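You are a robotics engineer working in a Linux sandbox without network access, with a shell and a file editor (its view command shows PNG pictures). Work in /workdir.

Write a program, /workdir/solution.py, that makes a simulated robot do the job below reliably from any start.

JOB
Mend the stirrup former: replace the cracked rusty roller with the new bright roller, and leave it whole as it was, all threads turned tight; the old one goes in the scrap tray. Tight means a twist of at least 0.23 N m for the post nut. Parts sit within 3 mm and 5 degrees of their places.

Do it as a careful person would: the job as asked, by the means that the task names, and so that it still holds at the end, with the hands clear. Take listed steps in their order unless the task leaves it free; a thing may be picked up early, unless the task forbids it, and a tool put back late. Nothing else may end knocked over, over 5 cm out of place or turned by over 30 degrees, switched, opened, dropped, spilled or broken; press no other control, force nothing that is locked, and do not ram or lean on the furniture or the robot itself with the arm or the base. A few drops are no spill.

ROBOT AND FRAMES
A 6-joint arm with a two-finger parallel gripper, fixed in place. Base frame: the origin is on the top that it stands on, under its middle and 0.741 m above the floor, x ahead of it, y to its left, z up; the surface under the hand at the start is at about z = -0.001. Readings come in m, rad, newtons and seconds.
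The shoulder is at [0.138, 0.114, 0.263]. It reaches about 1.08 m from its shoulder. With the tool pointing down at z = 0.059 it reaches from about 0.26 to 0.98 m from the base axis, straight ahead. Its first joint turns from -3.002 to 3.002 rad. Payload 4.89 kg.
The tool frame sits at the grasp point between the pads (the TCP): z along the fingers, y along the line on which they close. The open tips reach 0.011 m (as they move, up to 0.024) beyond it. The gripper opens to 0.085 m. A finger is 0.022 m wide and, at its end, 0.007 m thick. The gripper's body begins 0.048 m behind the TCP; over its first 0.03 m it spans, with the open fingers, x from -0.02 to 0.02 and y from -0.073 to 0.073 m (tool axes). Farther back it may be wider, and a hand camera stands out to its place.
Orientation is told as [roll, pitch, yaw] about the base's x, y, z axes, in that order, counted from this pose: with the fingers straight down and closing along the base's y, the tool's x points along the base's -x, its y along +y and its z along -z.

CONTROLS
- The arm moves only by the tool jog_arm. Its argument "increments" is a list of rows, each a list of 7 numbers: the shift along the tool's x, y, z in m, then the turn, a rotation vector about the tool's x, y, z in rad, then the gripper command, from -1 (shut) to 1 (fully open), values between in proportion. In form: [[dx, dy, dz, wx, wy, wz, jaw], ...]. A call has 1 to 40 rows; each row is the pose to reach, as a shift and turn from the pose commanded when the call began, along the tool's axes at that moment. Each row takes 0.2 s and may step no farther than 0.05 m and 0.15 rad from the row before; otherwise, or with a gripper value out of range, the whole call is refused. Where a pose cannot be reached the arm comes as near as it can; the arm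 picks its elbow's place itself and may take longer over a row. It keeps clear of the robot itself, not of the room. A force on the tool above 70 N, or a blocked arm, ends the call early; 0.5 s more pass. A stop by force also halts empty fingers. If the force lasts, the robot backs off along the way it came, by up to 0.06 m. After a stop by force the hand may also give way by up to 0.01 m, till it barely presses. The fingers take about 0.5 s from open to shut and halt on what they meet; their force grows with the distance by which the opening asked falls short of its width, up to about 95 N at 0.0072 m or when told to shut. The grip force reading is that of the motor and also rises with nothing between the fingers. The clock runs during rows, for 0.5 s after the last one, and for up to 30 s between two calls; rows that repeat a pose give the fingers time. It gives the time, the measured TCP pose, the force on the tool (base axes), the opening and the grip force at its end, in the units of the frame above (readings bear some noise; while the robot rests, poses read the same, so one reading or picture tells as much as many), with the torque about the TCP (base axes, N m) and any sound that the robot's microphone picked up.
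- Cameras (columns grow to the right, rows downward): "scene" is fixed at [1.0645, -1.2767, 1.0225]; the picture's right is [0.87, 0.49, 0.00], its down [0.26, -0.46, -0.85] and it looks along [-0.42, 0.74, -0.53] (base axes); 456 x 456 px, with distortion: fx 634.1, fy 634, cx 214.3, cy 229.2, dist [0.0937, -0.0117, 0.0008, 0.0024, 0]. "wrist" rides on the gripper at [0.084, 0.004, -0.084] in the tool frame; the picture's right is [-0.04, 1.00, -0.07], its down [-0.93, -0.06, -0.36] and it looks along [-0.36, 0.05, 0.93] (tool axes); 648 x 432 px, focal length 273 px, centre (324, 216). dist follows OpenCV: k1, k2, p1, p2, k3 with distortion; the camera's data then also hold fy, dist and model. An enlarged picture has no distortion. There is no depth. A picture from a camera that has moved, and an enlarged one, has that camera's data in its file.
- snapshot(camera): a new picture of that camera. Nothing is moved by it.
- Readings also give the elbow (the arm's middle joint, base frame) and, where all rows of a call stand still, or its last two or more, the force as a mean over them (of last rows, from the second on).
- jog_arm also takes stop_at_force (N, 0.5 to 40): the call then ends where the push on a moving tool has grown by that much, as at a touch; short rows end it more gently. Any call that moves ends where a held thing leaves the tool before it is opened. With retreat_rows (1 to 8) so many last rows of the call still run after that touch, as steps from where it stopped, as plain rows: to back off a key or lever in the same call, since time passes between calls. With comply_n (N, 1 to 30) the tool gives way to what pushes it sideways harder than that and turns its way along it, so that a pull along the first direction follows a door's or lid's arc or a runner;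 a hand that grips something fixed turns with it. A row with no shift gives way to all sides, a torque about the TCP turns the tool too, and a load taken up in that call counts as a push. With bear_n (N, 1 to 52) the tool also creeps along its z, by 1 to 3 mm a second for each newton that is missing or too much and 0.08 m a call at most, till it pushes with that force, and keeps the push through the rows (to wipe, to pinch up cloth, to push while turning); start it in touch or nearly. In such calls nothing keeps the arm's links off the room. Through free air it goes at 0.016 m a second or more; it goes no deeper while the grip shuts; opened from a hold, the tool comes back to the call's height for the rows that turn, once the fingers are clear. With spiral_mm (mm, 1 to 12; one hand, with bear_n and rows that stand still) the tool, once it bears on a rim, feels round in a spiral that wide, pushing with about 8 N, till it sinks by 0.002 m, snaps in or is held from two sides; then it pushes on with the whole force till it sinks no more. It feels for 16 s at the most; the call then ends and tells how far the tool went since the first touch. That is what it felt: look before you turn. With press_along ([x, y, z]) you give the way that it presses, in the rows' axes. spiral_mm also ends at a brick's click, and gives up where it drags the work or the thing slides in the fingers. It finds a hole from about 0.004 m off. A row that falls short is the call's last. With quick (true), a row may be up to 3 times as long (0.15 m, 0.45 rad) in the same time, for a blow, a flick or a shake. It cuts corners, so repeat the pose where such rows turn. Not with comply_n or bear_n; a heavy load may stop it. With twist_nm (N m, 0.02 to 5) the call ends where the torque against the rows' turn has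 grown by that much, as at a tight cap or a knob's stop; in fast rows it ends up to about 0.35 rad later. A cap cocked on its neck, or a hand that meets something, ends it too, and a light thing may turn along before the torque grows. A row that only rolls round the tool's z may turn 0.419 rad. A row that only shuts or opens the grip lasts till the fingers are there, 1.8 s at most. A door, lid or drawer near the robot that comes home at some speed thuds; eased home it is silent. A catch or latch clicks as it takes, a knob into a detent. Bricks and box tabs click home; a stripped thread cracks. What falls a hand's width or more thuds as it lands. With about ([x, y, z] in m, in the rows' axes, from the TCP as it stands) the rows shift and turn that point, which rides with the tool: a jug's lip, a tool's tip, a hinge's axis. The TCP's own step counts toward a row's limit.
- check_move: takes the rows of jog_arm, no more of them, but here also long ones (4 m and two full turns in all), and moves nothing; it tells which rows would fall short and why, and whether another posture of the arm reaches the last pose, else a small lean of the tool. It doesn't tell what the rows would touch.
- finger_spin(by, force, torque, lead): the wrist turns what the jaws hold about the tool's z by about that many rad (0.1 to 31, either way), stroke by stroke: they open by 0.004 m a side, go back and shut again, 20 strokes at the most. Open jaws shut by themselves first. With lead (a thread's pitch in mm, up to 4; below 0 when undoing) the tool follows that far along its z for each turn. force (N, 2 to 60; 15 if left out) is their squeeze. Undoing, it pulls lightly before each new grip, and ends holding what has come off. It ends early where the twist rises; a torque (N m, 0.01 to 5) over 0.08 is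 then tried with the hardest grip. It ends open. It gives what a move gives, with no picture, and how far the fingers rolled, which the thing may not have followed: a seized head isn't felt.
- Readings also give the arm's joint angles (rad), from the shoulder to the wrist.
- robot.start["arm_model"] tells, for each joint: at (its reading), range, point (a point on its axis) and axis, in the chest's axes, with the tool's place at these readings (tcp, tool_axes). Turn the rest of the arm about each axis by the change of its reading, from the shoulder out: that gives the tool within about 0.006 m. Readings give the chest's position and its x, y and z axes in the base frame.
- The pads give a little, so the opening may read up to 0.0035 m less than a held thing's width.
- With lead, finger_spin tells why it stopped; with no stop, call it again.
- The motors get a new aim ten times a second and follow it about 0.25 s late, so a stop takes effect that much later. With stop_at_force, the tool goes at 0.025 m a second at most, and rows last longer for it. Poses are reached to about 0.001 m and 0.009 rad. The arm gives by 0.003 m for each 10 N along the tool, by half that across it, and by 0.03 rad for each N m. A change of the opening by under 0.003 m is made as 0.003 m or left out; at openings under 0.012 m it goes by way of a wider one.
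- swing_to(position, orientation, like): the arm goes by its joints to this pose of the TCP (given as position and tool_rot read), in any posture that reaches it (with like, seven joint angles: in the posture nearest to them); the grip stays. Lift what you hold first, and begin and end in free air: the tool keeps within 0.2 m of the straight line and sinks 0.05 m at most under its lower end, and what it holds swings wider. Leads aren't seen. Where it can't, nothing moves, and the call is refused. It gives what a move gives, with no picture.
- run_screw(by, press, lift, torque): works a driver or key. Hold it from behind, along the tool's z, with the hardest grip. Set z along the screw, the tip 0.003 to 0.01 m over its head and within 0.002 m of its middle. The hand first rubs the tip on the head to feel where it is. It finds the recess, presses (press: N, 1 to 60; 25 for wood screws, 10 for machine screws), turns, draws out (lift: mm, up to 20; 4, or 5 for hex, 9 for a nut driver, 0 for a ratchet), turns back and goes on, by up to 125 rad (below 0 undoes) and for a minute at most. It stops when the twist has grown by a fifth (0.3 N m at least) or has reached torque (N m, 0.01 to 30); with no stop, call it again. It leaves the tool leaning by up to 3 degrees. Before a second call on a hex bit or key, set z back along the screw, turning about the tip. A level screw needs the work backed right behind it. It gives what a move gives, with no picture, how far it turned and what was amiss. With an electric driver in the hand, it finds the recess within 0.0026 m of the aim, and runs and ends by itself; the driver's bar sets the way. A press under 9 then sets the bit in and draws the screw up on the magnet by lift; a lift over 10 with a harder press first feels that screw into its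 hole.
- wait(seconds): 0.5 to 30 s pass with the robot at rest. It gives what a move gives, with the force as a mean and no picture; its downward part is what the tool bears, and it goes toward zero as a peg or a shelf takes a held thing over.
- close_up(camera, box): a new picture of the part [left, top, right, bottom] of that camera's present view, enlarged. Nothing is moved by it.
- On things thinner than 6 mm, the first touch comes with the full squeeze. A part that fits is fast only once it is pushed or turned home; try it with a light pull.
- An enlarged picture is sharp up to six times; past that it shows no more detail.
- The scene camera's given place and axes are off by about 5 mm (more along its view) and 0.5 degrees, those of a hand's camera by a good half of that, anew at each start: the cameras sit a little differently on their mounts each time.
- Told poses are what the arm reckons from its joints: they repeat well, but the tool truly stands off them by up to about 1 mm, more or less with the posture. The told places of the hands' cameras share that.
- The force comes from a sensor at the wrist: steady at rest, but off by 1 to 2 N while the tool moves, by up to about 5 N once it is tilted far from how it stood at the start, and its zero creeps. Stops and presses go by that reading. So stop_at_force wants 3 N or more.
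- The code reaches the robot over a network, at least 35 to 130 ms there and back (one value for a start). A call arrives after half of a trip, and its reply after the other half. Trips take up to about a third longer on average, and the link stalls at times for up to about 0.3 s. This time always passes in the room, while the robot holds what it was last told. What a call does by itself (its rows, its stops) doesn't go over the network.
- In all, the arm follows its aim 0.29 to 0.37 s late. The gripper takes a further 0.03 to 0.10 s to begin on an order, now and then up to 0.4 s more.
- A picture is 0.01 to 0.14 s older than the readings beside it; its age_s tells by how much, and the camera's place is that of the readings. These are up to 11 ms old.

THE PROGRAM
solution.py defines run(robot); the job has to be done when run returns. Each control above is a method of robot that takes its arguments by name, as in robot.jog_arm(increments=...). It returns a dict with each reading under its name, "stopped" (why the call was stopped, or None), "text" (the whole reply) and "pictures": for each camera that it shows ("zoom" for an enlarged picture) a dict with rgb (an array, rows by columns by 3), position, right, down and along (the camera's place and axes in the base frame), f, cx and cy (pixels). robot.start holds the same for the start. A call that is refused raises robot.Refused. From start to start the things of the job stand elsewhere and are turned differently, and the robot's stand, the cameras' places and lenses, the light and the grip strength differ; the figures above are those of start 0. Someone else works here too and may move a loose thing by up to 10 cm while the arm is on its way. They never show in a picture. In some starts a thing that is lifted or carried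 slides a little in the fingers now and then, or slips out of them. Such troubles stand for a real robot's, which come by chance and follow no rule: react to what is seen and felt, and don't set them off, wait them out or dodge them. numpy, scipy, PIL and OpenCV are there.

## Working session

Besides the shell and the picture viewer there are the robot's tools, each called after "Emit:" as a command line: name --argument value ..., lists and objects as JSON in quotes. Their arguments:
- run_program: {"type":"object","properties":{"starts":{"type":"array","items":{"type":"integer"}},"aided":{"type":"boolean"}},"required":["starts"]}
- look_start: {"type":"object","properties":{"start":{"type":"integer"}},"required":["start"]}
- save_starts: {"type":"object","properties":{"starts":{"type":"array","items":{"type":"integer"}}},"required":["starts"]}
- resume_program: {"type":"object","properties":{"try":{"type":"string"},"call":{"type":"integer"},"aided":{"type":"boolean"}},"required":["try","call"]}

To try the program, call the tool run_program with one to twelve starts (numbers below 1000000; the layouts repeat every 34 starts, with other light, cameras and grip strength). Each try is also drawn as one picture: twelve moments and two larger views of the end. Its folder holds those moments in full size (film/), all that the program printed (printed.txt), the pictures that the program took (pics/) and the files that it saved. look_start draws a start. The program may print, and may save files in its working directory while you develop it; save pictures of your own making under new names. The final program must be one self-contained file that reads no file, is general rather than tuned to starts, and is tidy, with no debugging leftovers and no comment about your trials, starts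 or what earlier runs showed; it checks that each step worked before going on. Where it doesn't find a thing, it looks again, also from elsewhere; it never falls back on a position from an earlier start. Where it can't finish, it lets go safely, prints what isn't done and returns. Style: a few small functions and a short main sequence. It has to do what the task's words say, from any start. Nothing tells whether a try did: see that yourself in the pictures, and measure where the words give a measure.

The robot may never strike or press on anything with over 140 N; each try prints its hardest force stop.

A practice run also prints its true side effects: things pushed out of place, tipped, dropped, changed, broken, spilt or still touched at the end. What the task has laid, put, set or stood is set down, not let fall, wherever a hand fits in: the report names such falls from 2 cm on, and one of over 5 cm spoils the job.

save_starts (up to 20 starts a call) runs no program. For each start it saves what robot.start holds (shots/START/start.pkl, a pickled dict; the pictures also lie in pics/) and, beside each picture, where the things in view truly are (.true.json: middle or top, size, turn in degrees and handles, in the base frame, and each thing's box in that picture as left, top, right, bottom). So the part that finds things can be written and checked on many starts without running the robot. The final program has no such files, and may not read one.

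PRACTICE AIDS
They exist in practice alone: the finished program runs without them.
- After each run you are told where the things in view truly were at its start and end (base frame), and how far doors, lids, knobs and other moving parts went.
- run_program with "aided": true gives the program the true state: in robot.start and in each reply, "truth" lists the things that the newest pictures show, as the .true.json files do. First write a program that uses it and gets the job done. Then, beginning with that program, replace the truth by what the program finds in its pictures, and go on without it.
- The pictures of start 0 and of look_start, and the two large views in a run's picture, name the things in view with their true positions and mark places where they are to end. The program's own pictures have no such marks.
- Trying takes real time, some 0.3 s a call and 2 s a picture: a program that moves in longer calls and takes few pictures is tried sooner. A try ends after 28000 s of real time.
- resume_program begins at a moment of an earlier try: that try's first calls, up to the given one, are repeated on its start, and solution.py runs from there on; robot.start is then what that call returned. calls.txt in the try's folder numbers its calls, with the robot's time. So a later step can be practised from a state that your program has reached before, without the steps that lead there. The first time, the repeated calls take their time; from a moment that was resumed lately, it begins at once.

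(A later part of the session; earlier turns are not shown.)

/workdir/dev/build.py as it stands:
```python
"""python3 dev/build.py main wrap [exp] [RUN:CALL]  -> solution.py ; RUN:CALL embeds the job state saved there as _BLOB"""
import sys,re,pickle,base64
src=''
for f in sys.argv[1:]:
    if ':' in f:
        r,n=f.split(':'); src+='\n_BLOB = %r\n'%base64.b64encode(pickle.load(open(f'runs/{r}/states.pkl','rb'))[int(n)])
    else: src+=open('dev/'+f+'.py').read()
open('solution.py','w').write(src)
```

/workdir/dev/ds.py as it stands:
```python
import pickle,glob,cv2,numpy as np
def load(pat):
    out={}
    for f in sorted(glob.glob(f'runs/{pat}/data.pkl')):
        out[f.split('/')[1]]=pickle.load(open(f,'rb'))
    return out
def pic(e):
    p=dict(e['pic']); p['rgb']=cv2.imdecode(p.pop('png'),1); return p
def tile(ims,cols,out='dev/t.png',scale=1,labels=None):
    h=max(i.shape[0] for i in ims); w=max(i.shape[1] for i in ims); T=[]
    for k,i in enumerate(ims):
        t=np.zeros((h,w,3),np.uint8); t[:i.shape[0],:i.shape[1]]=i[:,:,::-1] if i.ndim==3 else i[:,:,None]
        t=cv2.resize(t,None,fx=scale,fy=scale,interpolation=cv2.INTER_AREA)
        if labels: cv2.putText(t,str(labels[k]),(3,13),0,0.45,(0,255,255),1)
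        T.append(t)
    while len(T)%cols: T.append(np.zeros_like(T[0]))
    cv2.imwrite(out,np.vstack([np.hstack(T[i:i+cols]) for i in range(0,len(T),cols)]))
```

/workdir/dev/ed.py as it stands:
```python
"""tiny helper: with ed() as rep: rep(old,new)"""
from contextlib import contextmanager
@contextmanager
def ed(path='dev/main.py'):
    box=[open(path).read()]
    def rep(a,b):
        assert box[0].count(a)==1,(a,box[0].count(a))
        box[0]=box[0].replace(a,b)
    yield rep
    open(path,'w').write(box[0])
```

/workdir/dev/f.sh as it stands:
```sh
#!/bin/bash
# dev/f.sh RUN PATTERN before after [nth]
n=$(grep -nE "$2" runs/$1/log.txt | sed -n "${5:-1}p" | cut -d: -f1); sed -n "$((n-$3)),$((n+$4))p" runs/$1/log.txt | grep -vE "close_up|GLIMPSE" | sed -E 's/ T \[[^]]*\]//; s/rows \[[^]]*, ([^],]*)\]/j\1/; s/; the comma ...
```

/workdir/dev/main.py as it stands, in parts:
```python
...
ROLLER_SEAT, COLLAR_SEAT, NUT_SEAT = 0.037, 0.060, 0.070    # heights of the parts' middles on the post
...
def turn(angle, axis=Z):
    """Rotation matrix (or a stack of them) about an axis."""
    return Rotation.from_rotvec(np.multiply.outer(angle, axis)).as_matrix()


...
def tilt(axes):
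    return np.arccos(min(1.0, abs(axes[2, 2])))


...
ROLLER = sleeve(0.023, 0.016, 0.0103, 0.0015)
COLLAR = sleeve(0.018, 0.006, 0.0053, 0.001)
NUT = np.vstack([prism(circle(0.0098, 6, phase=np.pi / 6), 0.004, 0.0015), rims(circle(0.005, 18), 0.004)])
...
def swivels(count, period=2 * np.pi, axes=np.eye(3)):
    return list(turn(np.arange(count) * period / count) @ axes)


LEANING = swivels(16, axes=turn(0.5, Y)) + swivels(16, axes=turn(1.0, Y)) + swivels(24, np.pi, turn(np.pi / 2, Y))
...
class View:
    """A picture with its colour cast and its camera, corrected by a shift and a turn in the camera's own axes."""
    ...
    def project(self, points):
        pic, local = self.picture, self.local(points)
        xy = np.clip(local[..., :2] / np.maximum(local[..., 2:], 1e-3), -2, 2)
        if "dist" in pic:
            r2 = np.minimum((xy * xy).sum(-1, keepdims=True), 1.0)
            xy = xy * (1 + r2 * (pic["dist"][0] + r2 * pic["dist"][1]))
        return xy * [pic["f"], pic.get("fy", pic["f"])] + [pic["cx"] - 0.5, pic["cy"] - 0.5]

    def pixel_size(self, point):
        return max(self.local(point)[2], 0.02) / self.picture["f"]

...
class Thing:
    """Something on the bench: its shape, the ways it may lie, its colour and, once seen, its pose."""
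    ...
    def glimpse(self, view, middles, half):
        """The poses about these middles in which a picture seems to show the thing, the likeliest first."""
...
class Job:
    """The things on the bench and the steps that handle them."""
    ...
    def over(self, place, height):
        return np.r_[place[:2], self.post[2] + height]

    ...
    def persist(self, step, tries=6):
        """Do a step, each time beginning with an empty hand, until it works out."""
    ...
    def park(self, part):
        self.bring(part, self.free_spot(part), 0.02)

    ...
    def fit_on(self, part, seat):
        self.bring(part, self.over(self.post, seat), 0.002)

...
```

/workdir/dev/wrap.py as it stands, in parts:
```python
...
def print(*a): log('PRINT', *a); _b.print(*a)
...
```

```bash
cd /workdir && cat dev/wrap.py && cat dev/expF.py && ls runs/*/data.pkl | wc -l
```

```text
# ---- development logging ----
import pickle as _pk, time as _time, builtins as _b
_LOG = open('log.txt', 'w'); _DATA = []; TRUTH = {}
np.set_printoptions(precision=2, suppress=True, linewidth=200)
def log(*a): _b.print(*a, file=_LOG, flush=True)
def print(*a): log('PRINT', *a); _b.print(*a)
_NAMES = {'nut':'post nut','collar':'brass collar','rusty roller':'cracked rusty roller','bright roller':'bright roller','scrap tray':'scrap tray','spanner':'combination spanner'}
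def _err(thing, place, axes):
    t = TRUTH.get(_NAMES.get(thing.name))
    if not t: return 'at %s tilt %.1f' % (place*1e3, np.degrees(tilt(axes)))
    c = np.array(t['centre']) + (0.008*turn(np.radians(t['yaw']))[:,0] if thing.name=='spanner' else 0)
    return 'err %s tilt %.1f (true %s)' % ((place-c)*1e3, np.degrees(tilt(axes)), t['tilt'])
_fit = fit; _S = []; _F = []
def fit(*a):
    r = _fit(*a); _S.append(r[2]); _F.append(r); return r
_glimpse = Thing.glimpse
def _g(self, view, middles, half):
    _S.clear(); t=_time.process_time(); r = _glimpse(self, view, middles, half)
    if _DATA: _DATA[-1].update(thing=self.name, middles=middles, half=half, cast=view.cast, mount=_JOB[0].hand.mount.copy(), post=_JOB[0].post.copy())
    n = 3*len(middles)
    w = None if not r else view.warmth(r[0][0] + np.c_[circle(0.74*self.radius), np.full(36, np.copysign(self.half, r[0][1][2,2]))] @ r[0][1].T)
    log('  GLIMPSE', self.name, 'half', half, np.sort(_S[:n])[::-1][:3], np.sort(_S[n:])[::-1][:3], len(r), 'none' if not r else _err(self, *r[0])+' warm %.2f'%w, '%.1fs'%(_time.process_time()-t)); return r
Thing.glimpse = _g
_JOB = []
def _trace(name):
    f = getattr(Job, name)
    def g(self, *a, **k):
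        _JOB[:] = [self]; _S.clear(); _F.clear()
        if name not in ('examine',): log('>', name, *[getattr(x, 'name', x) for x in a[:1]])
        try: r = f(self, *a, **k)
        finally:
            if name == 'check_hold' and _F: log('  HELD', self.hand.load.name, self.hand.hold[0]*1e3, 'fit', (_F[-1][0]-self.hand.at) @ self.hand.axes*1e3, 'score %.2f' % _S[-1], _err(self.hand.load, self.hand.held()[0], _F[-1][1]))
            if name == 'aim_jaw': log('  JAW', np.array([s for p, x, s in _F[-6:]]), np.array([(self.hand.at-p)[2]*1e3 for p, x, s in _F[-6:]]))
        if name == 'examine': log('  EXAMINE', a[0].name, 'high' if len(a) > 3 else 'low', bool(r), 'score %.2f' % max(_S[-3:]), _err(a[0], *likeliest(_F[-3:])[:2]))
        if name == 'find_former': log('  FORMER', np.array(_S), self.post*1e3)
        if name == 'gauge_height': log('  CAL', self.hand.mount*1e3, _err(self.nut, self.nut.place, self.nut.axes), 'post', self.post*1e3, 'cast %.2f' % self.hand.cast)
        if name == 'twist_nut': log('  TWIST', a, r, self.hand.width)
        return r
    setattr(Job, name, g)
for _n in 'find_former calibrate gauge_height examine search survey straddle check_hold put unscrew twist_nut use_spanner aim_jaw loosen_nut stow_spanner park scrap fit_on screw_on'.split():
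    if hasattr(Job, _n): _trace(_n)
_STATES = {}
_persist = Job.persist
def _p(self, step, tries=6):
    if tries == 6:
        st = {k: (dict(place=v.place, axes=v.axes) if isinstance(v, Thing) else v) for k, v in vars(self).items() if k not in ('robot', 'hand')}
        st['spots'] = np.array(st['spots'])[:3000]
        first = self.hand.first; pic = dict(first[0].picture); pic['rgb'] = pic['rgb'].shape
        st['hand'] = dict(opening=self.hand.opening, mount=self.hand.mount, cast=self.hand.cast, first=(pic, first[1], first[2]))
        _STATES[self.robot.n] = _pk.dumps(st); log('STATE', self.robot.n)
        _pk.dump(_STATES, open('states.pkl', 'wb'))
    return _persist(self, step, tries)
Job.persist = _p
def _restore(robot, blob):
    import base64
    st = _pk.loads(base64.b64decode(blob)); h = st.pop('hand')
    pic = h['first'][0]; pic['rgb'] = np.zeros(pic['rgb'], np.uint8)
    robot.start = dict(robot.wait(seconds=0.5), pictures=dict(wrist=pic))
    job = Job(robot)
    job.hand.first, job.hand.opening, job.hand.mount = (View(pic), *h['first'][1:]), h['opening'], h['mount']
    job.hand.cast = h.get('cast', 0.0)
    for k, v in st.items():
        if isinstance(v, dict): vars(getattr(job, k)).update(v)
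        else: setattr(job, k, v)
    _JOB[:] = [job]
    return job
def _truth(robot, *names):
    robot.snapshot(camera='wrist'); robot.snapshot(camera='scene')
    for n in names: t = TRUTH[_NAMES[n]]; print('TRUE', n, np.round((np.array(t['centre']) - _JOB[0].post)*1e3, 1), 'yaw', t['yaw'], 'tilt', t['tilt'])
class _Spy:
    def __init__(s, robot):
        s._r, s.start, s.Refused, s.n, s.last = robot, robot.start, robot.Refused, 0, robot.start
        for t in robot.start.get('truth', []): TRUTH[t['name']] = t
    def __getattr__(s, name):
        def call(**kw):
            r = getattr(s._r, name)(**kw); s.n += 1
            k = {a: (b if a != 'increments' else '%d rows %s' % (len(b), np.round(b[-1], 4).tolist())) for a, b in kw.items()}
            for t in r.get('truth', []): TRUTH[t['name']] = t
            if 'position' in r: s.last = r
            if name in ('snapshot', 'close_up'):
                for cam, p in r['pictures'].items():
                    p = dict(p); p['png'] = cv2.imencode('.jpg', p.pop('rgb'), [cv2.IMWRITE_JPEG_QUALITY, 98, cv2.IMWRITE_JPEG_SAMPLING_FACTOR, cv2.IMWRITE_JPEG_SAMPLING_FACTOR_444])[1]
                    _DATA.append(dict(tag=str(s.n), cam=cam, pic=p, truth=dict(TRUTH), pos=s.last['position'], rot=s.last['tool_rot'], width=s.last['width']))
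                log(s.n, name, k, r.get('position'))
            else:
                log(s.n, name, *k.values(), '-> t', r.get('time_s'), 'p', r.get('position'), 'r', r.get('tool_rot'), 'F', r.get('ft_force'), 'T', r.get('torque'), 'w', r.get('width'), 'g', r.get('finger_force'), (r.get('stopped') or '')[:200])
                known = ('time_s','position','tool_rot','ft_force','torque','width','finger_force','joint angles','elbow','chest','joints allow','truth','mean force','stopped','stops so far')
                for l in r['text'].split('\n'):
                    if not l.startswith(known): log('     |', l[:300])
            return r
        return call
_run = run
def run(robot):
    try: _run(_Spy(robot))
    finally: _pk.dump(_DATA, open('data.pkl', 'wb'))

def _run(robot):
    job = Job(robot)
    job.persist(job.find_former); job.persist(job.calibrate); job.locate(job.tray)
    orbit = job.hand.orbit
    job.hand.orbit = lambda *a, **k: ''
    def once():
        job.locate(job.nut)
        try: job.use_spanner()
        finally: job.persist(job.stow_spanner, 3)
    for k in (1, 2):
        if k == 2: job.hand.orbit = orbit
        with suppress(Setback): job.persist(once, 2); print('used')
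101
```

```bash
cd /workdir && cat > /tmp/e.py <<'EOF'
import sys; sys.path.insert(0, 'dev')
from ed import ed
with ed() as rep:
    rep('''LEANING = swivels(16, axes=turn(0.5, Y)) + swivels(16, axes=turn(1.0, Y)) + swivels(24, np.pi, turn(np.pi / 2, Y))
''', '''LEANING = swivels(16, axes=turn(0.5, Y)) + swivels(16, axes=turn(1.0, Y))
ON_RIM = swivels(24, np.pi, turn(np.pi / 2, Y))
''')
    rep('''([np.eye(3)], True), (LEANING, False)
''', '''([np.eye(3)], True), [(LEANING, False), (ON_RIM, False)]
''')
    rep('"rusty roller", ROLLER, [upright, upset]', '"rusty roller", ROLLER, [upright, *upset]')
    rep('"bright roller", ROLLER, [upright, upset]', '"bright roller", ROLLER, [upright, *upset]')
    rep('COLLAR, [upright, upset]', 'COLLAR, [upright, *upset]')
    rep('True), upset], (-1, 0.3)', 'True), *upset], (-1, 0.3)')
    rep('for level in levels], 0.1)[:2]:', 'for level in levels], 0.1)[:3]:')
EOF
python3 /tmp/e.py; cat > dev/regress.py <<'EOF'
import sys,pickle,glob; sys.path.insert(0,'dev')
from main import *
from ds import pic
cv2.setNumThreads(1)
up=([np.eye(3)],True); hexa=(swivels(6,np.pi/3),True)
def things(upset): return {t.name:t for t in (Thing("rusty roller",ROLLER,[up,*upset],(0.14,1)),Thing("bright roller",ROLLER,[up,*upset],(-1,0.2)),Thing("collar",COLLAR,[up,*upset],(0.25,1)),Thing("nut",NUT,[hexa,*upset],(-1,0.3)))}
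OLD,NEW=things([(LEANING+ON_RIM,False)]),things([(LEANING,False),(ON_RIM,False)])
N={'nut':'post nut','collar':'brass collar','rusty roller':'cracked rusty roller','bright roller':'bright roller'}
files=sorted(glob.glob('runs/*/data.pkl'))[::-1][int(sys.argv[1])::2][:22]
n=0;good=[0,0]
for f in files:
    for e in pickle.load(open(f,'rb')):
        if e.get('thing') in N and e['half']<0.05 and 'middles' in e and N[e['thing']] in e['truth']:
            t=e['truth'][N[e['thing']]]; v=View(pic(e),e['mount'],e['cast']); out=[]
            for k,T in enumerate((OLD,NEW)):
                r=T[e['thing']].glimpse(v,e['middles'],e['half'])
                ok=bool(r) and np.linalg.norm(v.project(r[0][0])-v.project(np.array(t['centre'])))*v.pixel_size(r[0][0])<0.004 and abs(np.degrees(tilt(r[0][1]))-min(t['tilt'],180-t['tilt']))<15
                good[k]+=ok; out.append((ok,r and round(np.degrees(tilt(r[0][1])))))
            n+=1
            if out[0][0]!=out[1][0]: print(f,e['tag'],e['thing'],t['tilt'],out,flush=True)
print(n,good)
EOF
export OMP_NUM_THREADS=1 OPENBLAS_NUM_THREADS=1; (timeout 560 python3 dev/regress.py 0 > /tmp/r0 2>&1 &  timeout 560 python3 dev/regress.py 1 > /tmp/r1 2>&1; wait); cat /tmp/r0 /tmp/r1
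```

```text
220 [np.int64(191), np.int64(191)]
247 [np.int64(224), np.int64(224)]
```

```bash
cd /workdir && cat > dev/expG.py <<'EOF'

def _run(robot):
    robot.start = dict(robot.wait(seconds=0.5), pictures=robot.snapshot(camera='wrist')['pictures'])
    job = Job(robot); _JOB[:] = [job]
    job.persist(job.find_former)
    job.hand.mount = np.array([-0.0025, -0.0024, -0.0033, 0.0048, -0.0036, -0.0024]); job.hand.cast = 0.08
    job.post = job.former.place = np.array([0.4008, -0.0665, -0.009])
    job.old.place = job.over(job.post, ROLLER_SEAT); job.nut.place = np.array([0.455, -0.28, -0.005])
    job.collar.place = np.array([0.405, -0.24, 0.051])
    for step in (job.survey, lambda: job.park(job.collar), job.scrap, lambda: job.fit_on(job.new, ROLLER_SEAT), lambda: job.fit_on(job.collar, COLLAR_SEAT), job.screw_on, job.scrap):
        job.persist(step)
    print('done')
EOF
python3 dev/build.py main wrap expG; tail -1 runs/062_start225/calls.txt
```

```text
532 1015.1 s jog_arm
```

Emit:
resume_program --try "062_start225" --call 146 --aided true

```text
start 225: the program ran to its end; ended at 962 s after 283 calls; force stops 0; side effects: none; picture: runs/063_start225/film.png
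truly, at the start (base frame, m): bright roller middle [0.363, -0.257, 0.007], turned 168.0 degrees; brass collar middle [0.401, -0.067, 0.051], turned -45.0 degrees; post nut middle [0.401, -0.067, 0.061], turned -45.0 degrees; cracked rusty roller middle [0.401, -0.067, 0.028], turned -45.0 degrees; mend tray top [0.58, -0.302, -0.005], turned -84.0 degrees; leaflet middle [0.615, 0.14, 0.123], turned -41.0 degrees; stirrup former lever middle [0.353, 0.014, 0.01], turned to 0.0 degrees (shut 0.0, open 100.0); combination spanner middle [0.654, -0.178, 0.009], turned -33.0 degrees
truly, at the end (base frame, m): bright roller middle [0.401, -0.066, 0.028], turned 169.0 degrees; brass collar middle [0.401, -0.067, 0.051], turned 53.0 degrees; post nut middle [0.401, -0.067, 0.061], turned -67.0 degrees; cracked rusty roller middle [0.581, -0.301, 0.011], turned -46.0 degrees; mend tray top [0.58, -0.302, -0.005], turned -84.0 degrees; scrap tray middle [0.58, -0.302, 0.008], turned -84.0 degrees; combination spanner middle [0.654, -0.178, 0.009], turned -33.0 degrees; stirrup former lever middle [0.353, 0.014, 0.01], turned to 0.0 degrees (shut 0.0, open 100.0); leaflet middle [0.615, 0.14, 0.123], turned -41.0 degrees
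truly, parts that move: stirrup former lever turns from 0 (shut) to 100 (open) degrees: 0 at the start, 0 to 0 on the way, 0 at the end
Setback: the nut slipped out of the fingers.
done
```

```bash
cd /workdir && cat > solution.py <<'EOF'
def run(robot):
    print([l for l in robot.start["text"].split("\n") if l.startswith(("stop", "position", "tool_rot", "ft_force"))])
    print(robot.start["text"][-400:])
EOF
```

```text
(no output)
```

Emit:
resume_program --try "062_start233" --call 236

```text
start 233: the program ran to its end; ended at 636 s after 0 calls; force stops 1, the hardest at 70 N; side effects: none; picture: runs/064_start233/film.png
truly, at the start (base frame, m): bright roller middle [0.381, -0.305, 0.016], turned 115.0 degrees; brass collar middle [0.37, -0.111, 0.06], turned -41.0 degrees; post nut middle [0.37, -0.111, 0.07], turned -41.0 degrees; cracked rusty roller middle [0.37, -0.111, 0.037], turned -41.0 degrees; mend tray top [0.498, -0.383, 0.004], turned -80.0 degrees; scrap tray middle [0.498, -0.383, 0.017], turned -80.0 degrees; combination spanner middle [0.633, -0.237, 0.019], turned -41.0 degrees
truly, at the end (base frame, m): bright roller middle [0.37, -0.111, 0.037], turned 115.0 degrees; brass collar middle [0.37, -0.112, 0.06], turned -41.0 degrees; post nut middle [0.37, -0.111, 0.071], turned -90.0 degrees; cracked rusty roller middle [0.499, -0.382, 0.02], turned -41.0 degrees; mend tray top [0.498, -0.383, 0.004], turned -80.0 degrees; stirrup former lever middle [0.317, -0.034, 0.019], turned to 0.0 degrees (shut 0.0, open 100.0); leaflet middle [0.544, 0.098, 0.133], turned -56.0 degrees; combination spanner middle [0.633, -0.237, 0.019], turned -41.0 degrees; scrap tray middle [0.498, -0.383, 0.017], turned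 -80.0 degrees
truly, parts that move: stirrup former lever turns from 0 (shut) to 100 (open) degrees: 0 at the start, 0 to 0 on the way, 0 at the end
['position: [0.37, -0.1094, 0.0927]', 'tool_rot: [0.007, 0.007, -3.137]', 'ft_force: [-0.8, 0.0, 0.2]', 'stops so far: 1, the hardest at 70 N']
.007, -3.137]
ft_force: [-0.8, 0.0, 0.2]
mean force: [-0.59, 0.21, -0.38]
torque: [0.0, -0.14, 0.02]
width: 0.0255
finger_force: 0.5
joint angles: [-0.757, 0.066, 0.0, 2.627, 2.704, 1.573, 2.379]
elbow: [0.0849, -0.014, 0.6868]
chest position: [0.0001, -0.0, 0.2632]
chest axes: [[1.0, 0.0, 0.0], [0.0, 1.0, 0.0], [0.0, 0.0, 1.0]]
stops so far: 1, the hardest at 70 N
fingers rolled: 6.283
strokes: 3
```

Emit:
resume_program --try "062_start233" --call 239

```text
start 233: the program ran to its end; ended at 673 s after 0 calls; force stops 0; side effects: none; picture: runs/065_start233/film.png
truly, at the start (base frame, m): bright roller middle [0.381, -0.305, 0.016], turned 115.0 degrees; brass collar middle [0.37, -0.111, 0.06], turned -41.0 degrees; post nut middle [0.37, -0.111, 0.07], turned -41.0 degrees; cracked rusty roller middle [0.37, -0.111, 0.037], turned -41.0 degrees; mend tray top [0.498, -0.383, 0.004], turned -80.0 degrees; scrap tray middle [0.498, -0.383, 0.017], turned -80.0 degrees; combination spanner middle [0.633, -0.237, 0.019], turned -41.0 degrees
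truly, at the end (base frame, m): bright roller middle [0.37, -0.111, 0.037], turned 115.0 degrees; brass collar middle [0.37, -0.111, 0.06], turned -41.0 degrees; post nut middle [0.37, -0.111, 0.07], turned -65.0 degrees; cracked rusty roller middle [0.499, -0.382, 0.02], turned -41.0 degrees; mend tray top [0.498, -0.383, 0.004], turned -80.0 degrees; stirrup former lever middle [0.317, -0.034, 0.019], turned to 0.0 degrees (shut 0.0, open 100.0); leaflet middle [0.544, 0.098, 0.133], turned -56.0 degrees; combination spanner middle [0.633, -0.237, 0.019], turned -41.0 degrees; scrap tray middle [0.498, -0.383, 0.017], turned -80.0 degrees
truly, parts that move: stirrup former lever turns from 0 (shut) to 100 (open) degrees: 0 at the start, 0 to 0 on the way, 0 at the end
['position: [0.3701, -0.1105, 0.0927]', 'tool_rot: [0.005, -0.005, -1.646]', 'ft_force: [-1.0, 0.2, 0.2]', 'stops so far: 1, the hardest at 70 N', 'stopped: the twist at the wrist rose to the torque asked for']
 0.26, 0.01]
torque: [-0.03, -0.11, 0.02]
width: 0.0255
finger_force: 0.1
joint angles: [-0.761, 0.068, 0.0, 2.625, 2.7, 1.571, 0.885]
elbow: [0.0859, -0.015, 0.6868]
chest position: [0.0001, -0.0, 0.2632]
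chest axes: [[1.0, 0.0, 0.0], [0.0, 1.0, 0.0], [0.0, 0.0, 1.0]]
stops so far: 1, the hardest at 70 N
fingers rolled: 5.463
strokes: 4
stopped: the twist at the wrist rose to the torque asked for
```

```bash
cd /workdir && cp dev/main.py solution.py
```

```text
(no output)
```

```bash
cd /workdir && cat > solution.py <<'EOF'
def run(robot):
    print([l for l in robot.start["text"].split("\n") if l.startswith(("stop", "position", "tool_rot", "ft_force"))])
EOF
grep -E "EXAMINE collar|PRINT|HELD|^> (put|straddle)" runs/063_start225/log.txt | head -30 | cut -c1-150
```

```text
  EXAMINE collar low False score 0.36 err [-27.76 106.9  -13.18] tilt 65.5 (true 90)
  EXAMINE collar high True score 0.53 err [-0.63  0.92 -0.45] tilt 89.6 (true 90)
  EXAMINE collar low True score 0.51 err [-0.27  0.36  0.27] tilt 89.9 (true 90)
> straddle collar
> put [ 0.39 -0.33 -0.  ]
  EXAMINE collar low True score 0.63 err [-0.5   0.92 -0.52] tilt 0.0 (true 180)
> straddle rusty roller
> put [ 0.58 -0.3   0.01]
> straddle bright roller
> put [ 0.4  -0.07  0.03]
  HELD bright roller [ 0.12  0.   19.86] fit [-0.3  -0.19 20.4 ] score 0.59 err [-0.29 -0.57  0.14] tilt 0.3 (true 0)
  EXAMINE collar low True score 0.62 err [-0.44  0.8  -0.34] tilt 0.6 (true 180)
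> straddle collar
> put [ 0.4  -0.07  0.05]
  HELD collar [ 0.21  0.   21.82] fit [-0.21 -0.14 21.24] score 0.61 err [ 0.32  0.38 -0.88] tilt 0.7 (true 180)
  EXAMINE collar low True score 0.50 err [-0.43  0.2   0.55] tilt 0.8 (true 180)
> straddle nut
> put [ 0.4  -0.07  0.07]
  HELD nut [-0.35  0.   25.05] fit [-0.67 -0.27 25.87] score 0.44 err [-0.81 -0.32  0.91] tilt 0.3 (true 0)
PRINT Setback: the nut slipped out of the fingers.
> straddle nut
> put [ 0.4  -0.07  0.07]
  HELD nut [ 0.1   0.   22.51] fit [ 0.27 -0.13 22.17] score 0.44 err [-0.25  0.49  0.45] tilt 0.4 (true 0)
> straddle nut
> straddle nut
PRINT done
```

Emit:
resume_program --try "062_start233" --call 235

```text
start 233: the program ran to its end; ended at 608 s after 0 calls; force stops 1, the hardest at 70 N; side effects: none; picture: runs/066_start233/film.png
truly, at the start (base frame, m): bright roller middle [0.381, -0.305, 0.016], turned 115.0 degrees; brass collar middle [0.37, -0.111, 0.06], turned -41.0 degrees; post nut middle [0.37, -0.111, 0.07], turned -41.0 degrees; cracked rusty roller middle [0.37, -0.111, 0.037], turned -41.0 degrees; mend tray top [0.498, -0.383, 0.004], turned -80.0 degrees; scrap tray middle [0.498, -0.383, 0.017], turned -80.0 degrees; combination spanner middle [0.633, -0.237, 0.019], turned -41.0 degrees
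truly, at the end (base frame, m): bright roller middle [0.37, -0.111, 0.037], turned 115.0 degrees; brass collar middle [0.37, -0.112, 0.06], turned -41.0 degrees; post nut middle [0.37, -0.111, 0.073], turned -89.0 degrees; cracked rusty roller middle [0.499, -0.382, 0.02], turned -41.0 degrees; mend tray top [0.498, -0.383, 0.004], turned -80.0 degrees; stirrup former lever middle [0.317, -0.034, 0.019], turned to 0.0 degrees (shut 0.0, open 100.0); leaflet middle [0.544, 0.098, 0.133], turned -56.0 degrees; combination spanner middle [0.633, -0.237, 0.019], turned -41.0 degrees; scrap tray middle [0.498, -0.383, 0.017], turned -80.0 degrees
truly, parts that move: stirrup former lever turns from 0 (shut) to 100 (open) degrees: 0 at the start, 0 to 0 on the way, 0 at the end
['position: [0.3705, -0.1106, 0.0935]', 'tool_rot: [-0.002, 0.011, -3.133]', 'ft_force: [-0.9, 0.2, -0.1]', 'stops so far: 1, the hardest at 70 N']
```

Emit:
resume_program --try "062_start233" --call 76

```text
start 233: the program ran to its end; ended at 279 s after 0 calls; force stops 0; side effects: mend nut is still touched; picture: runs/067_start233/film.png
truly, at the start (base frame, m): bright roller middle [0.381, -0.305, 0.016], turned 115.0 degrees; brass collar middle [0.37, -0.111, 0.06], turned -41.0 degrees; post nut middle [0.37, -0.111, 0.07], turned -41.0 degrees; cracked rusty roller middle [0.37, -0.111, 0.037], turned -41.0 degrees; mend tray top [0.498, -0.383, 0.004], turned -80.0 degrees; scrap tray middle [0.498, -0.383, 0.017], turned -80.0 degrees; combination spanner middle [0.633, -0.237, 0.019], turned -41.0 degrees
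truly, at the end (base frame, m): bright roller middle [0.381, -0.305, 0.016], turned 115.0 degrees; brass collar middle [0.37, -0.111, 0.06], turned -41.0 degrees; post nut middle [0.371, -0.111, 0.085], turned 15.0 degrees; cracked rusty roller middle [0.37, -0.111, 0.037], turned -41.0 degrees; mend tray top [0.498, -0.383, 0.004], turned -80.0 degrees; stirrup former lever middle [0.317, -0.034, 0.019], turned to 0.0 degrees (shut 0.0, open 100.0); leaflet middle [0.544, 0.098, 0.133], turned -56.0 degrees; combination spanner middle [0.633, -0.237, 0.019], turned -41.0 degrees; scrap tray middle [0.498, -0.383, 0.017], turned -80.0 degrees
truly, parts that move: stirrup former lever turns from 0 (shut) to 100 (open) degrees: 0 at the start, 0 to 0 on the way, 0 at the end
['position: [0.3705, -0.1104, 0.1067]', 'tool_rot: [0.005, -0.002, 1.831]', 'ft_force: [-0.9, 0.3, -0.5]', 'stopped: it has come off its thread and is still held']
```

```bash
cd /workdir && cp dev/main.py solution.py
```

```text
(no output)
```

```bash
cd /workdir && cat > solution.py <<'EOF'
def run(robot):
    print([l for l in robot.start["text"].split("\n") if l.startswith(("stop", "position", "tool_rot", "ft_force"))])
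EOF
sed -n 205,240p runs/062_start233/calls.txt | tr '\n' ';'; echo; sed -n 205,240p runs/062_start236/calls.txt | tr '\n' ';'; echo; dev/f.sh 061_start162 "finger_spin 12" 3 32 | cut -c1-170
```

```text
205 473.3 s jog_arm;206 474.4 s jog_arm;207 476.9 s jog_arm;208 479.0 s jog_arm;209 479.1 s close_up;210 480.0 s jog_arm;211 482.5 s jog_arm;212 484.7 s jog_arm;213 490.1 s jog_arm;214 531.8 s finger_spin;215 532.9 s jog_arm;216 534.3 s jog_arm;217 540.4 s jog_arm;218 540.5 s close_up;219 542.1 s jog_arm;220 543.2 s jog_arm;221 543.3 s close_up;222 544.9 s jog_arm;223 546.1 s jog_arm;224 548.6 s jog_arm;225 549.7 s jog_arm;226 550.8 s jog_arm;227 555.5 s jog_arm;228 556.5 s jog_arm;229 557.4 s jog_arm;230 577.0 s finger_spin;231 577.8 s jog_arm;232 578.7 s jog_arm;233 606.6 s finger_spin;234 607.5 s jog_arm;235 608.4 s jog_arm;236 636.0 s finger_spin;237 636.8 s jog_arm;238 637.7 s jog_arm;239 673.5 s finger_spin;240 674.5 s jog_arm;
205 470.2 s jog_arm;206 471.3 s jog_arm;207 473.5 s jog_arm;208 475.2 s jog_arm;209 475.2 s close_up;210 476.1 s jog_arm;211 478.1 s jog_arm;212 480.1 s jog_arm;213 488.5 s jog_arm;214 538.1 s finger_spin;215 539.2 s jog_arm;216 540.6 s jog_arm;217 542.0 s jog_arm;218 542.1 s close_up;219 543.7 s jog_arm;220 544.7 s jog_arm;221 544.8 s close_up;222 546.5 s jog_arm;223 547.7 s jog_arm;224 550.1 s jog_arm;225 551.2 s jog_arm;226 552.8 s jog_arm;227 557.5 s jog_arm;228 558.9 s jog_arm;229 559.8 s jog_arm;230 586.4 s finger_spin;231 587.2 s jog_arm;232 588.1 s jog_arm;233 615.0 s finger_spin;234 615.9 s jog_arm;235 616.7 s jog_arm;236 645.1 s finger_spin;237 646.0 s jog_arm;238 646.9 s jog_arm;239 682.2 s finger_spin;240 683.2 s jog_arm;
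224 jog_arm 12 j-1.0 5 -> t 507.6 p [0.4046, -0.0635, 0.0971] r [0.004, 0.0, 0.526] F [-0.4, -0.1, -0.1] w 0.0166 g 71.2 stopped in row 7: the force on the tool changed b
225 jog_arm 3 j-1.0 10 4 -> t 513.0 p [0.4047, -0.0635, 0.097] r [0.004, 0.0, 0.523] F [-0.3, -0.4, 0.5] w 0.0166 g 71.6 stopped in row 3: it sank and bears again, or is 
     | the tool went since the first touch: [0.0, 0.0, 0.0]
226 finger_spin 12.566370614359172 25 0.4 1.5 -> t 554.9 p [0.4055, -0.0632, 0.0938] r [-0.002, 0.007, -2.62] F [0.4, -0.2, 0.5] w 0.0256 g 0.0 
     | fingers rolled: 12.566
     | strokes: 5
227 jog_arm 1 j-0.0682 -> t 556.0 p [0.4055, -0.0632, 0.0938] r [-0.002, 0.007, -2.62] F [0.3, -0.1, 0.6] w 0.0397 g 0.1 
228 jog_arm 4 j-0.0682 -> t 557.5 p [0.4054, -0.0631, 0.1874] r [-0.002, 0.007, -2.62] F [-0.4, -0.2, 0.3] w 0.0397 g 0.1 
229 jog_arm 26 j-0.0682 -> t 563.4 p [0.4703, -0.1301, 0.1869] r [0.005, 0.004, 0.757] F [-0.1, -0.2, 0.3] w 0.0397 g 0.1 
231 jog_arm 3 j-0.0682 -> t 565.2 p [0.4059, -0.0652, 0.1867] r [0.004, 0.004, 0.756] F [0.6, -0.9, -0.1] w 0.0397 g 0.1 
232 jog_arm 2 j-0.0682 -> t 566.3 p [0.4061, -0.0644, 0.1173] r [0.007, 0.003, 0.756] F [0.0, -0.4, -0.7] w 0.0397 g 0.2 
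  EXAMINE nut low True score 0.57 err [ 0.84 -0.25 -0.19] tilt 0.8 (true 0)
> twist_nut -0.5
> straddle nut
234 jog_arm 2 j-0.2706 -> t 567.7 p [0.4056, -0.0628, 0.1174] r [0.005, 0.003, 0.515] F [-1.1, -0.7, 0.0] w 0.0307 g 0.0 
235 jog_arm 3 j-0.2706 5 -> t 569.0 p [0.4061, -0.0631, 0.1037] r [0.005, 0.004, 0.516] F [-0.4, -0.1, -0.1] w 0.0307 g 0.0 
236 jog_arm 9 j-0.2706 5 -> t 571.5 p [0.4063, -0.0632, 0.0874] r [0.005, 0.004, 0.516] F [-0.1, -0.2, 0.1] w 0.0307 g 0.0 
237 jog_arm 1 j-0.6235 -> t 573.3 p [0.4062, -0.0631, 0.0875] r [0.007, 0.004, 0.515] F [-1.0, 0.8, 1.4] w 0.0166 g 6.8 stopped in row 1: the held thing left the tool
238 jog_arm 1 j-1.0 -> t 574.5 p [0.4062, -0.0631, 0.0875] r [0.007, 0.004, 0.515] F [-0.3, 0.2, 0.4] w 0.0166 g 85.2 
239 jog_arm 20 j-1.0 0.4 -> t 579.2 p [0.4062, -0.0634, 0.0874] r [0.006, 0.004, 0.019] F [-0.3, -0.2, 0.0] w 0.0166 g 85.9 
  TWIST (-0.5, 0.4)  0.0166
240 jog_arm 1 j-0.3882 -> t 580.3 p [0.4062, -0.0634, 0.0874] r [0.006, 0.004, 0.019] F [0.0, -0.3, -0.1] w 0.0262 g 0.0 
241 jog_arm 1 j-0.3882 -> t 581.2 p [0.406, -0.0632, 0.0884] r [0.006, 0.004, 0.019] F [-0.2, -0.5, 0.2] w 0.0262 g 0.0 
242 finger_spin 6.283185307179586 25 0.4 0.05 -> t 600.8 p [0.4052, -0.0637, 0.0876] r [-0.011, 0.002, -3.128] F [0.1, -1.1, -0.3] w 0.0256 g 0.0 
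     | fingers rolled: 6.283
     | strokes: 3
243 jog_arm 1 j-0.3882 -> t 601.7 p [0.4052, -0.0637, 0.0876] r [-0.011, 0.002, -3.128] F [0.0, -0.9, -0.4] w 0.0256 g 0.2 
244 jog_arm 1 j-0.3882 -> t 602.6 p [0.4061, -0.0634, 0.0885] r [-0.011, 0.002, -3.128] F [-0.4, -0.5, 0.1] w 0.0256 g 0.3 
245 finger_spin 6.283185307179586 25 0.4 0.05 -> t 630.5 p [0.4052, -0.0633, 0.0881] r [-0.007, 0.005, -3.128] F [0.7, -0.2, -0.3] w 0.0256 g 0.5 
     | fingers rolled: 6.283
     | strokes: 3
246 jog_arm 1 j-0.3882 -> t 631.5 p [0.4052, -0.0634, 0.0881] r [-0.007, 0.005, -3.128] F [0.5, -0.4, -0.5] w 0.0256 g 0.1 
247 jog_arm 1 j-0.3882 -> t 632.5 p [0.4052, -0.0633, 0.0881] r [-0.007, 0.005, -3.128] F [0.8, -0.2, -0.6] w 0.0256 g 0.4 
```

Emit:
resume_program --try "062_start233" --call 229

```text
start 233: the program ran to its end; ended at 560 s after 0 calls; force stops 0; side effects: none; picture: runs/068_start233/film.png
truly, at the start (base frame, m): bright roller middle [0.381, -0.305, 0.016], turned 115.0 degrees; brass collar middle [0.37, -0.111, 0.06], turned -41.0 degrees; post nut middle [0.37, -0.111, 0.07], turned -41.0 degrees; cracked rusty roller middle [0.37, -0.111, 0.037], turned -41.0 degrees; mend tray top [0.498, -0.383, 0.004], turned -80.0 degrees; scrap tray middle [0.498, -0.383, 0.017], turned -80.0 degrees; combination spanner middle [0.633, -0.237, 0.019], turned -41.0 degrees
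truly, at the end (base frame, m): bright roller middle [0.37, -0.111, 0.037], turned 115.0 degrees; brass collar middle [0.371, -0.111, 0.06], turned -41.0 degrees; post nut middle [0.37, -0.111, 0.076], turned -89.0 degrees; cracked rusty roller middle [0.5, -0.382, 0.02], turned -41.0 degrees; mend tray top [0.498, -0.383, 0.004], turned -80.0 degrees; stirrup former lever middle [0.317, -0.034, 0.019], turned to 0.0 degrees (shut 0.0, open 100.0); leaflet middle [0.544, 0.098, 0.133], turned -56.0 degrees; combination spanner middle [0.633, -0.237, 0.019], turned -41.0 degrees; scrap tray middle [0.498, -0.383, 0.017], turned -80.0 degrees
truly, parts that move: stirrup former lever turns from 0 (shut) to 100 (open) degrees: 0 at the start, 0 to 0 on the way, 0 at the end
['position: [0.371, -0.1107, 0.0954]', 'tool_rot: [0.007, 0.007, 0.026]', 'ft_force: [-0.5, 0.1, 0.1]']
```

Emit:
resume_program --try "062_start233" --call 230

```text
start 233: the program ran to its end; ended at 579 s after 0 calls; force stops 0; side effects: none; picture: runs/069_start233/film.png
truly, at the start (base frame, m): bright roller middle [0.381, -0.305, 0.016], turned 115.0 degrees; brass collar middle [0.37, -0.111, 0.06], turned -41.0 degrees; post nut middle [0.37, -0.111, 0.07], turned -41.0 degrees; cracked rusty roller middle [0.37, -0.111, 0.037], turned -41.0 degrees; mend tray top [0.498, -0.383, 0.004], turned -80.0 degrees; scrap tray middle [0.498, -0.383, 0.017], turned -80.0 degrees; combination spanner middle [0.633, -0.237, 0.019], turned -41.0 degrees
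truly, at the end (base frame, m): bright roller middle [0.37, -0.111, 0.037], turned 115.0 degrees; brass collar middle [0.371, -0.111, 0.06], turned -41.0 degrees; post nut middle [0.37, -0.111, 0.074], turned -89.0 degrees; cracked rusty roller middle [0.5, -0.382, 0.02], turned -41.0 degrees; mend tray top [0.498, -0.383, 0.004], turned -80.0 degrees; stirrup former lever middle [0.317, -0.034, 0.019], turned to 0.0 degrees (shut 0.0, open 100.0); leaflet middle [0.544, 0.098, 0.133], turned -56.0 degrees; combination spanner middle [0.633, -0.237, 0.019], turned -41.0 degrees; scrap tray middle [0.498, -0.383, 0.017], turned -80.0 degrees
truly, parts that move: stirrup former lever turns from 0 (shut) to 100 (open) degrees: 0 at the start, 0 to 0 on the way, 0 at the end
['position: [0.3703, -0.1107, 0.0946]', 'tool_rot: [-0.009, 0.0, -3.119]', 'ft_force: [-0.5, 0.5, 0.3]']
```

```bash
cd /workdir && cp dev/main.py solution.py
```

```text
(no output)
```

```bash
cd /workdir && cp dev/main.py solution.py && cp dev/main.py dev/main_070.py && awk 'length>120' solution.py; python3 -m py_compile solution.py && grep -cE "truth|pickle|imwrite|open\(" solution.py; wc -l solution.py; diff dev/main_062.py solution.py
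```

```text
0
936 solution.py
128c128,129
< LEANING = swivels(16, axes=turn(0.5, Y)) + swivels(16, axes=turn(1.0, Y)) + swivels(24, np.pi, turn(np.pi / 2, Y))
---
> LEANING = swivels(16, axes=turn(0.5, Y)) + swivels(16, axes=turn(1.0, Y))
> ON_RIM = swivels(24, np.pi, turn(np.pi / 2, Y))
468c469
<         upright, upset = ([np.eye(3)], True), (LEANING, False)
---
>         upright, upset = ([np.eye(3)], True), [(LEANING, False), (ON_RIM, False)]
473,476c474,477
<         self.old = Thing("rusty roller", ROLLER, [upright, upset], (0.14, 1), 0.046)
<         self.new = Thing("bright roller", ROLLER, [upright, upset], (-1, 0.2), 0.046)
<         self.collar = Thing("collar", COLLAR, [upright, upset], (0.25, 1), 0.036)
<         self.nut = Thing("nut", NUT, [(swivels(6, np.pi / 3), True), upset], (-1, 0.3), 0.017, 0.002)
---
>         self.old = Thing("rusty roller", ROLLER, [upright, *upset], (0.14, 1), 0.046)
>         self.new = Thing("bright roller", ROLLER, [upright, *upset], (-1, 0.2), 0.046)
>         self.collar = Thing("collar", COLLAR, [upright, *upset], (0.25, 1), 0.036)
>         self.nut = Thing("nut", NUT, [(swivels(6, np.pi / 3), True), *upset], (-1, 0.3), 0.017, 0.002)
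608c609
<         for guess in thing.glimpse(view, [spot + (level + thing.half) * Z for level in levels], 0.1)[:2]:
---
>         for guess in thing.glimpse(view, [spot + (level + thing.half) * Z for level in levels], 0.1)[:3]:
```

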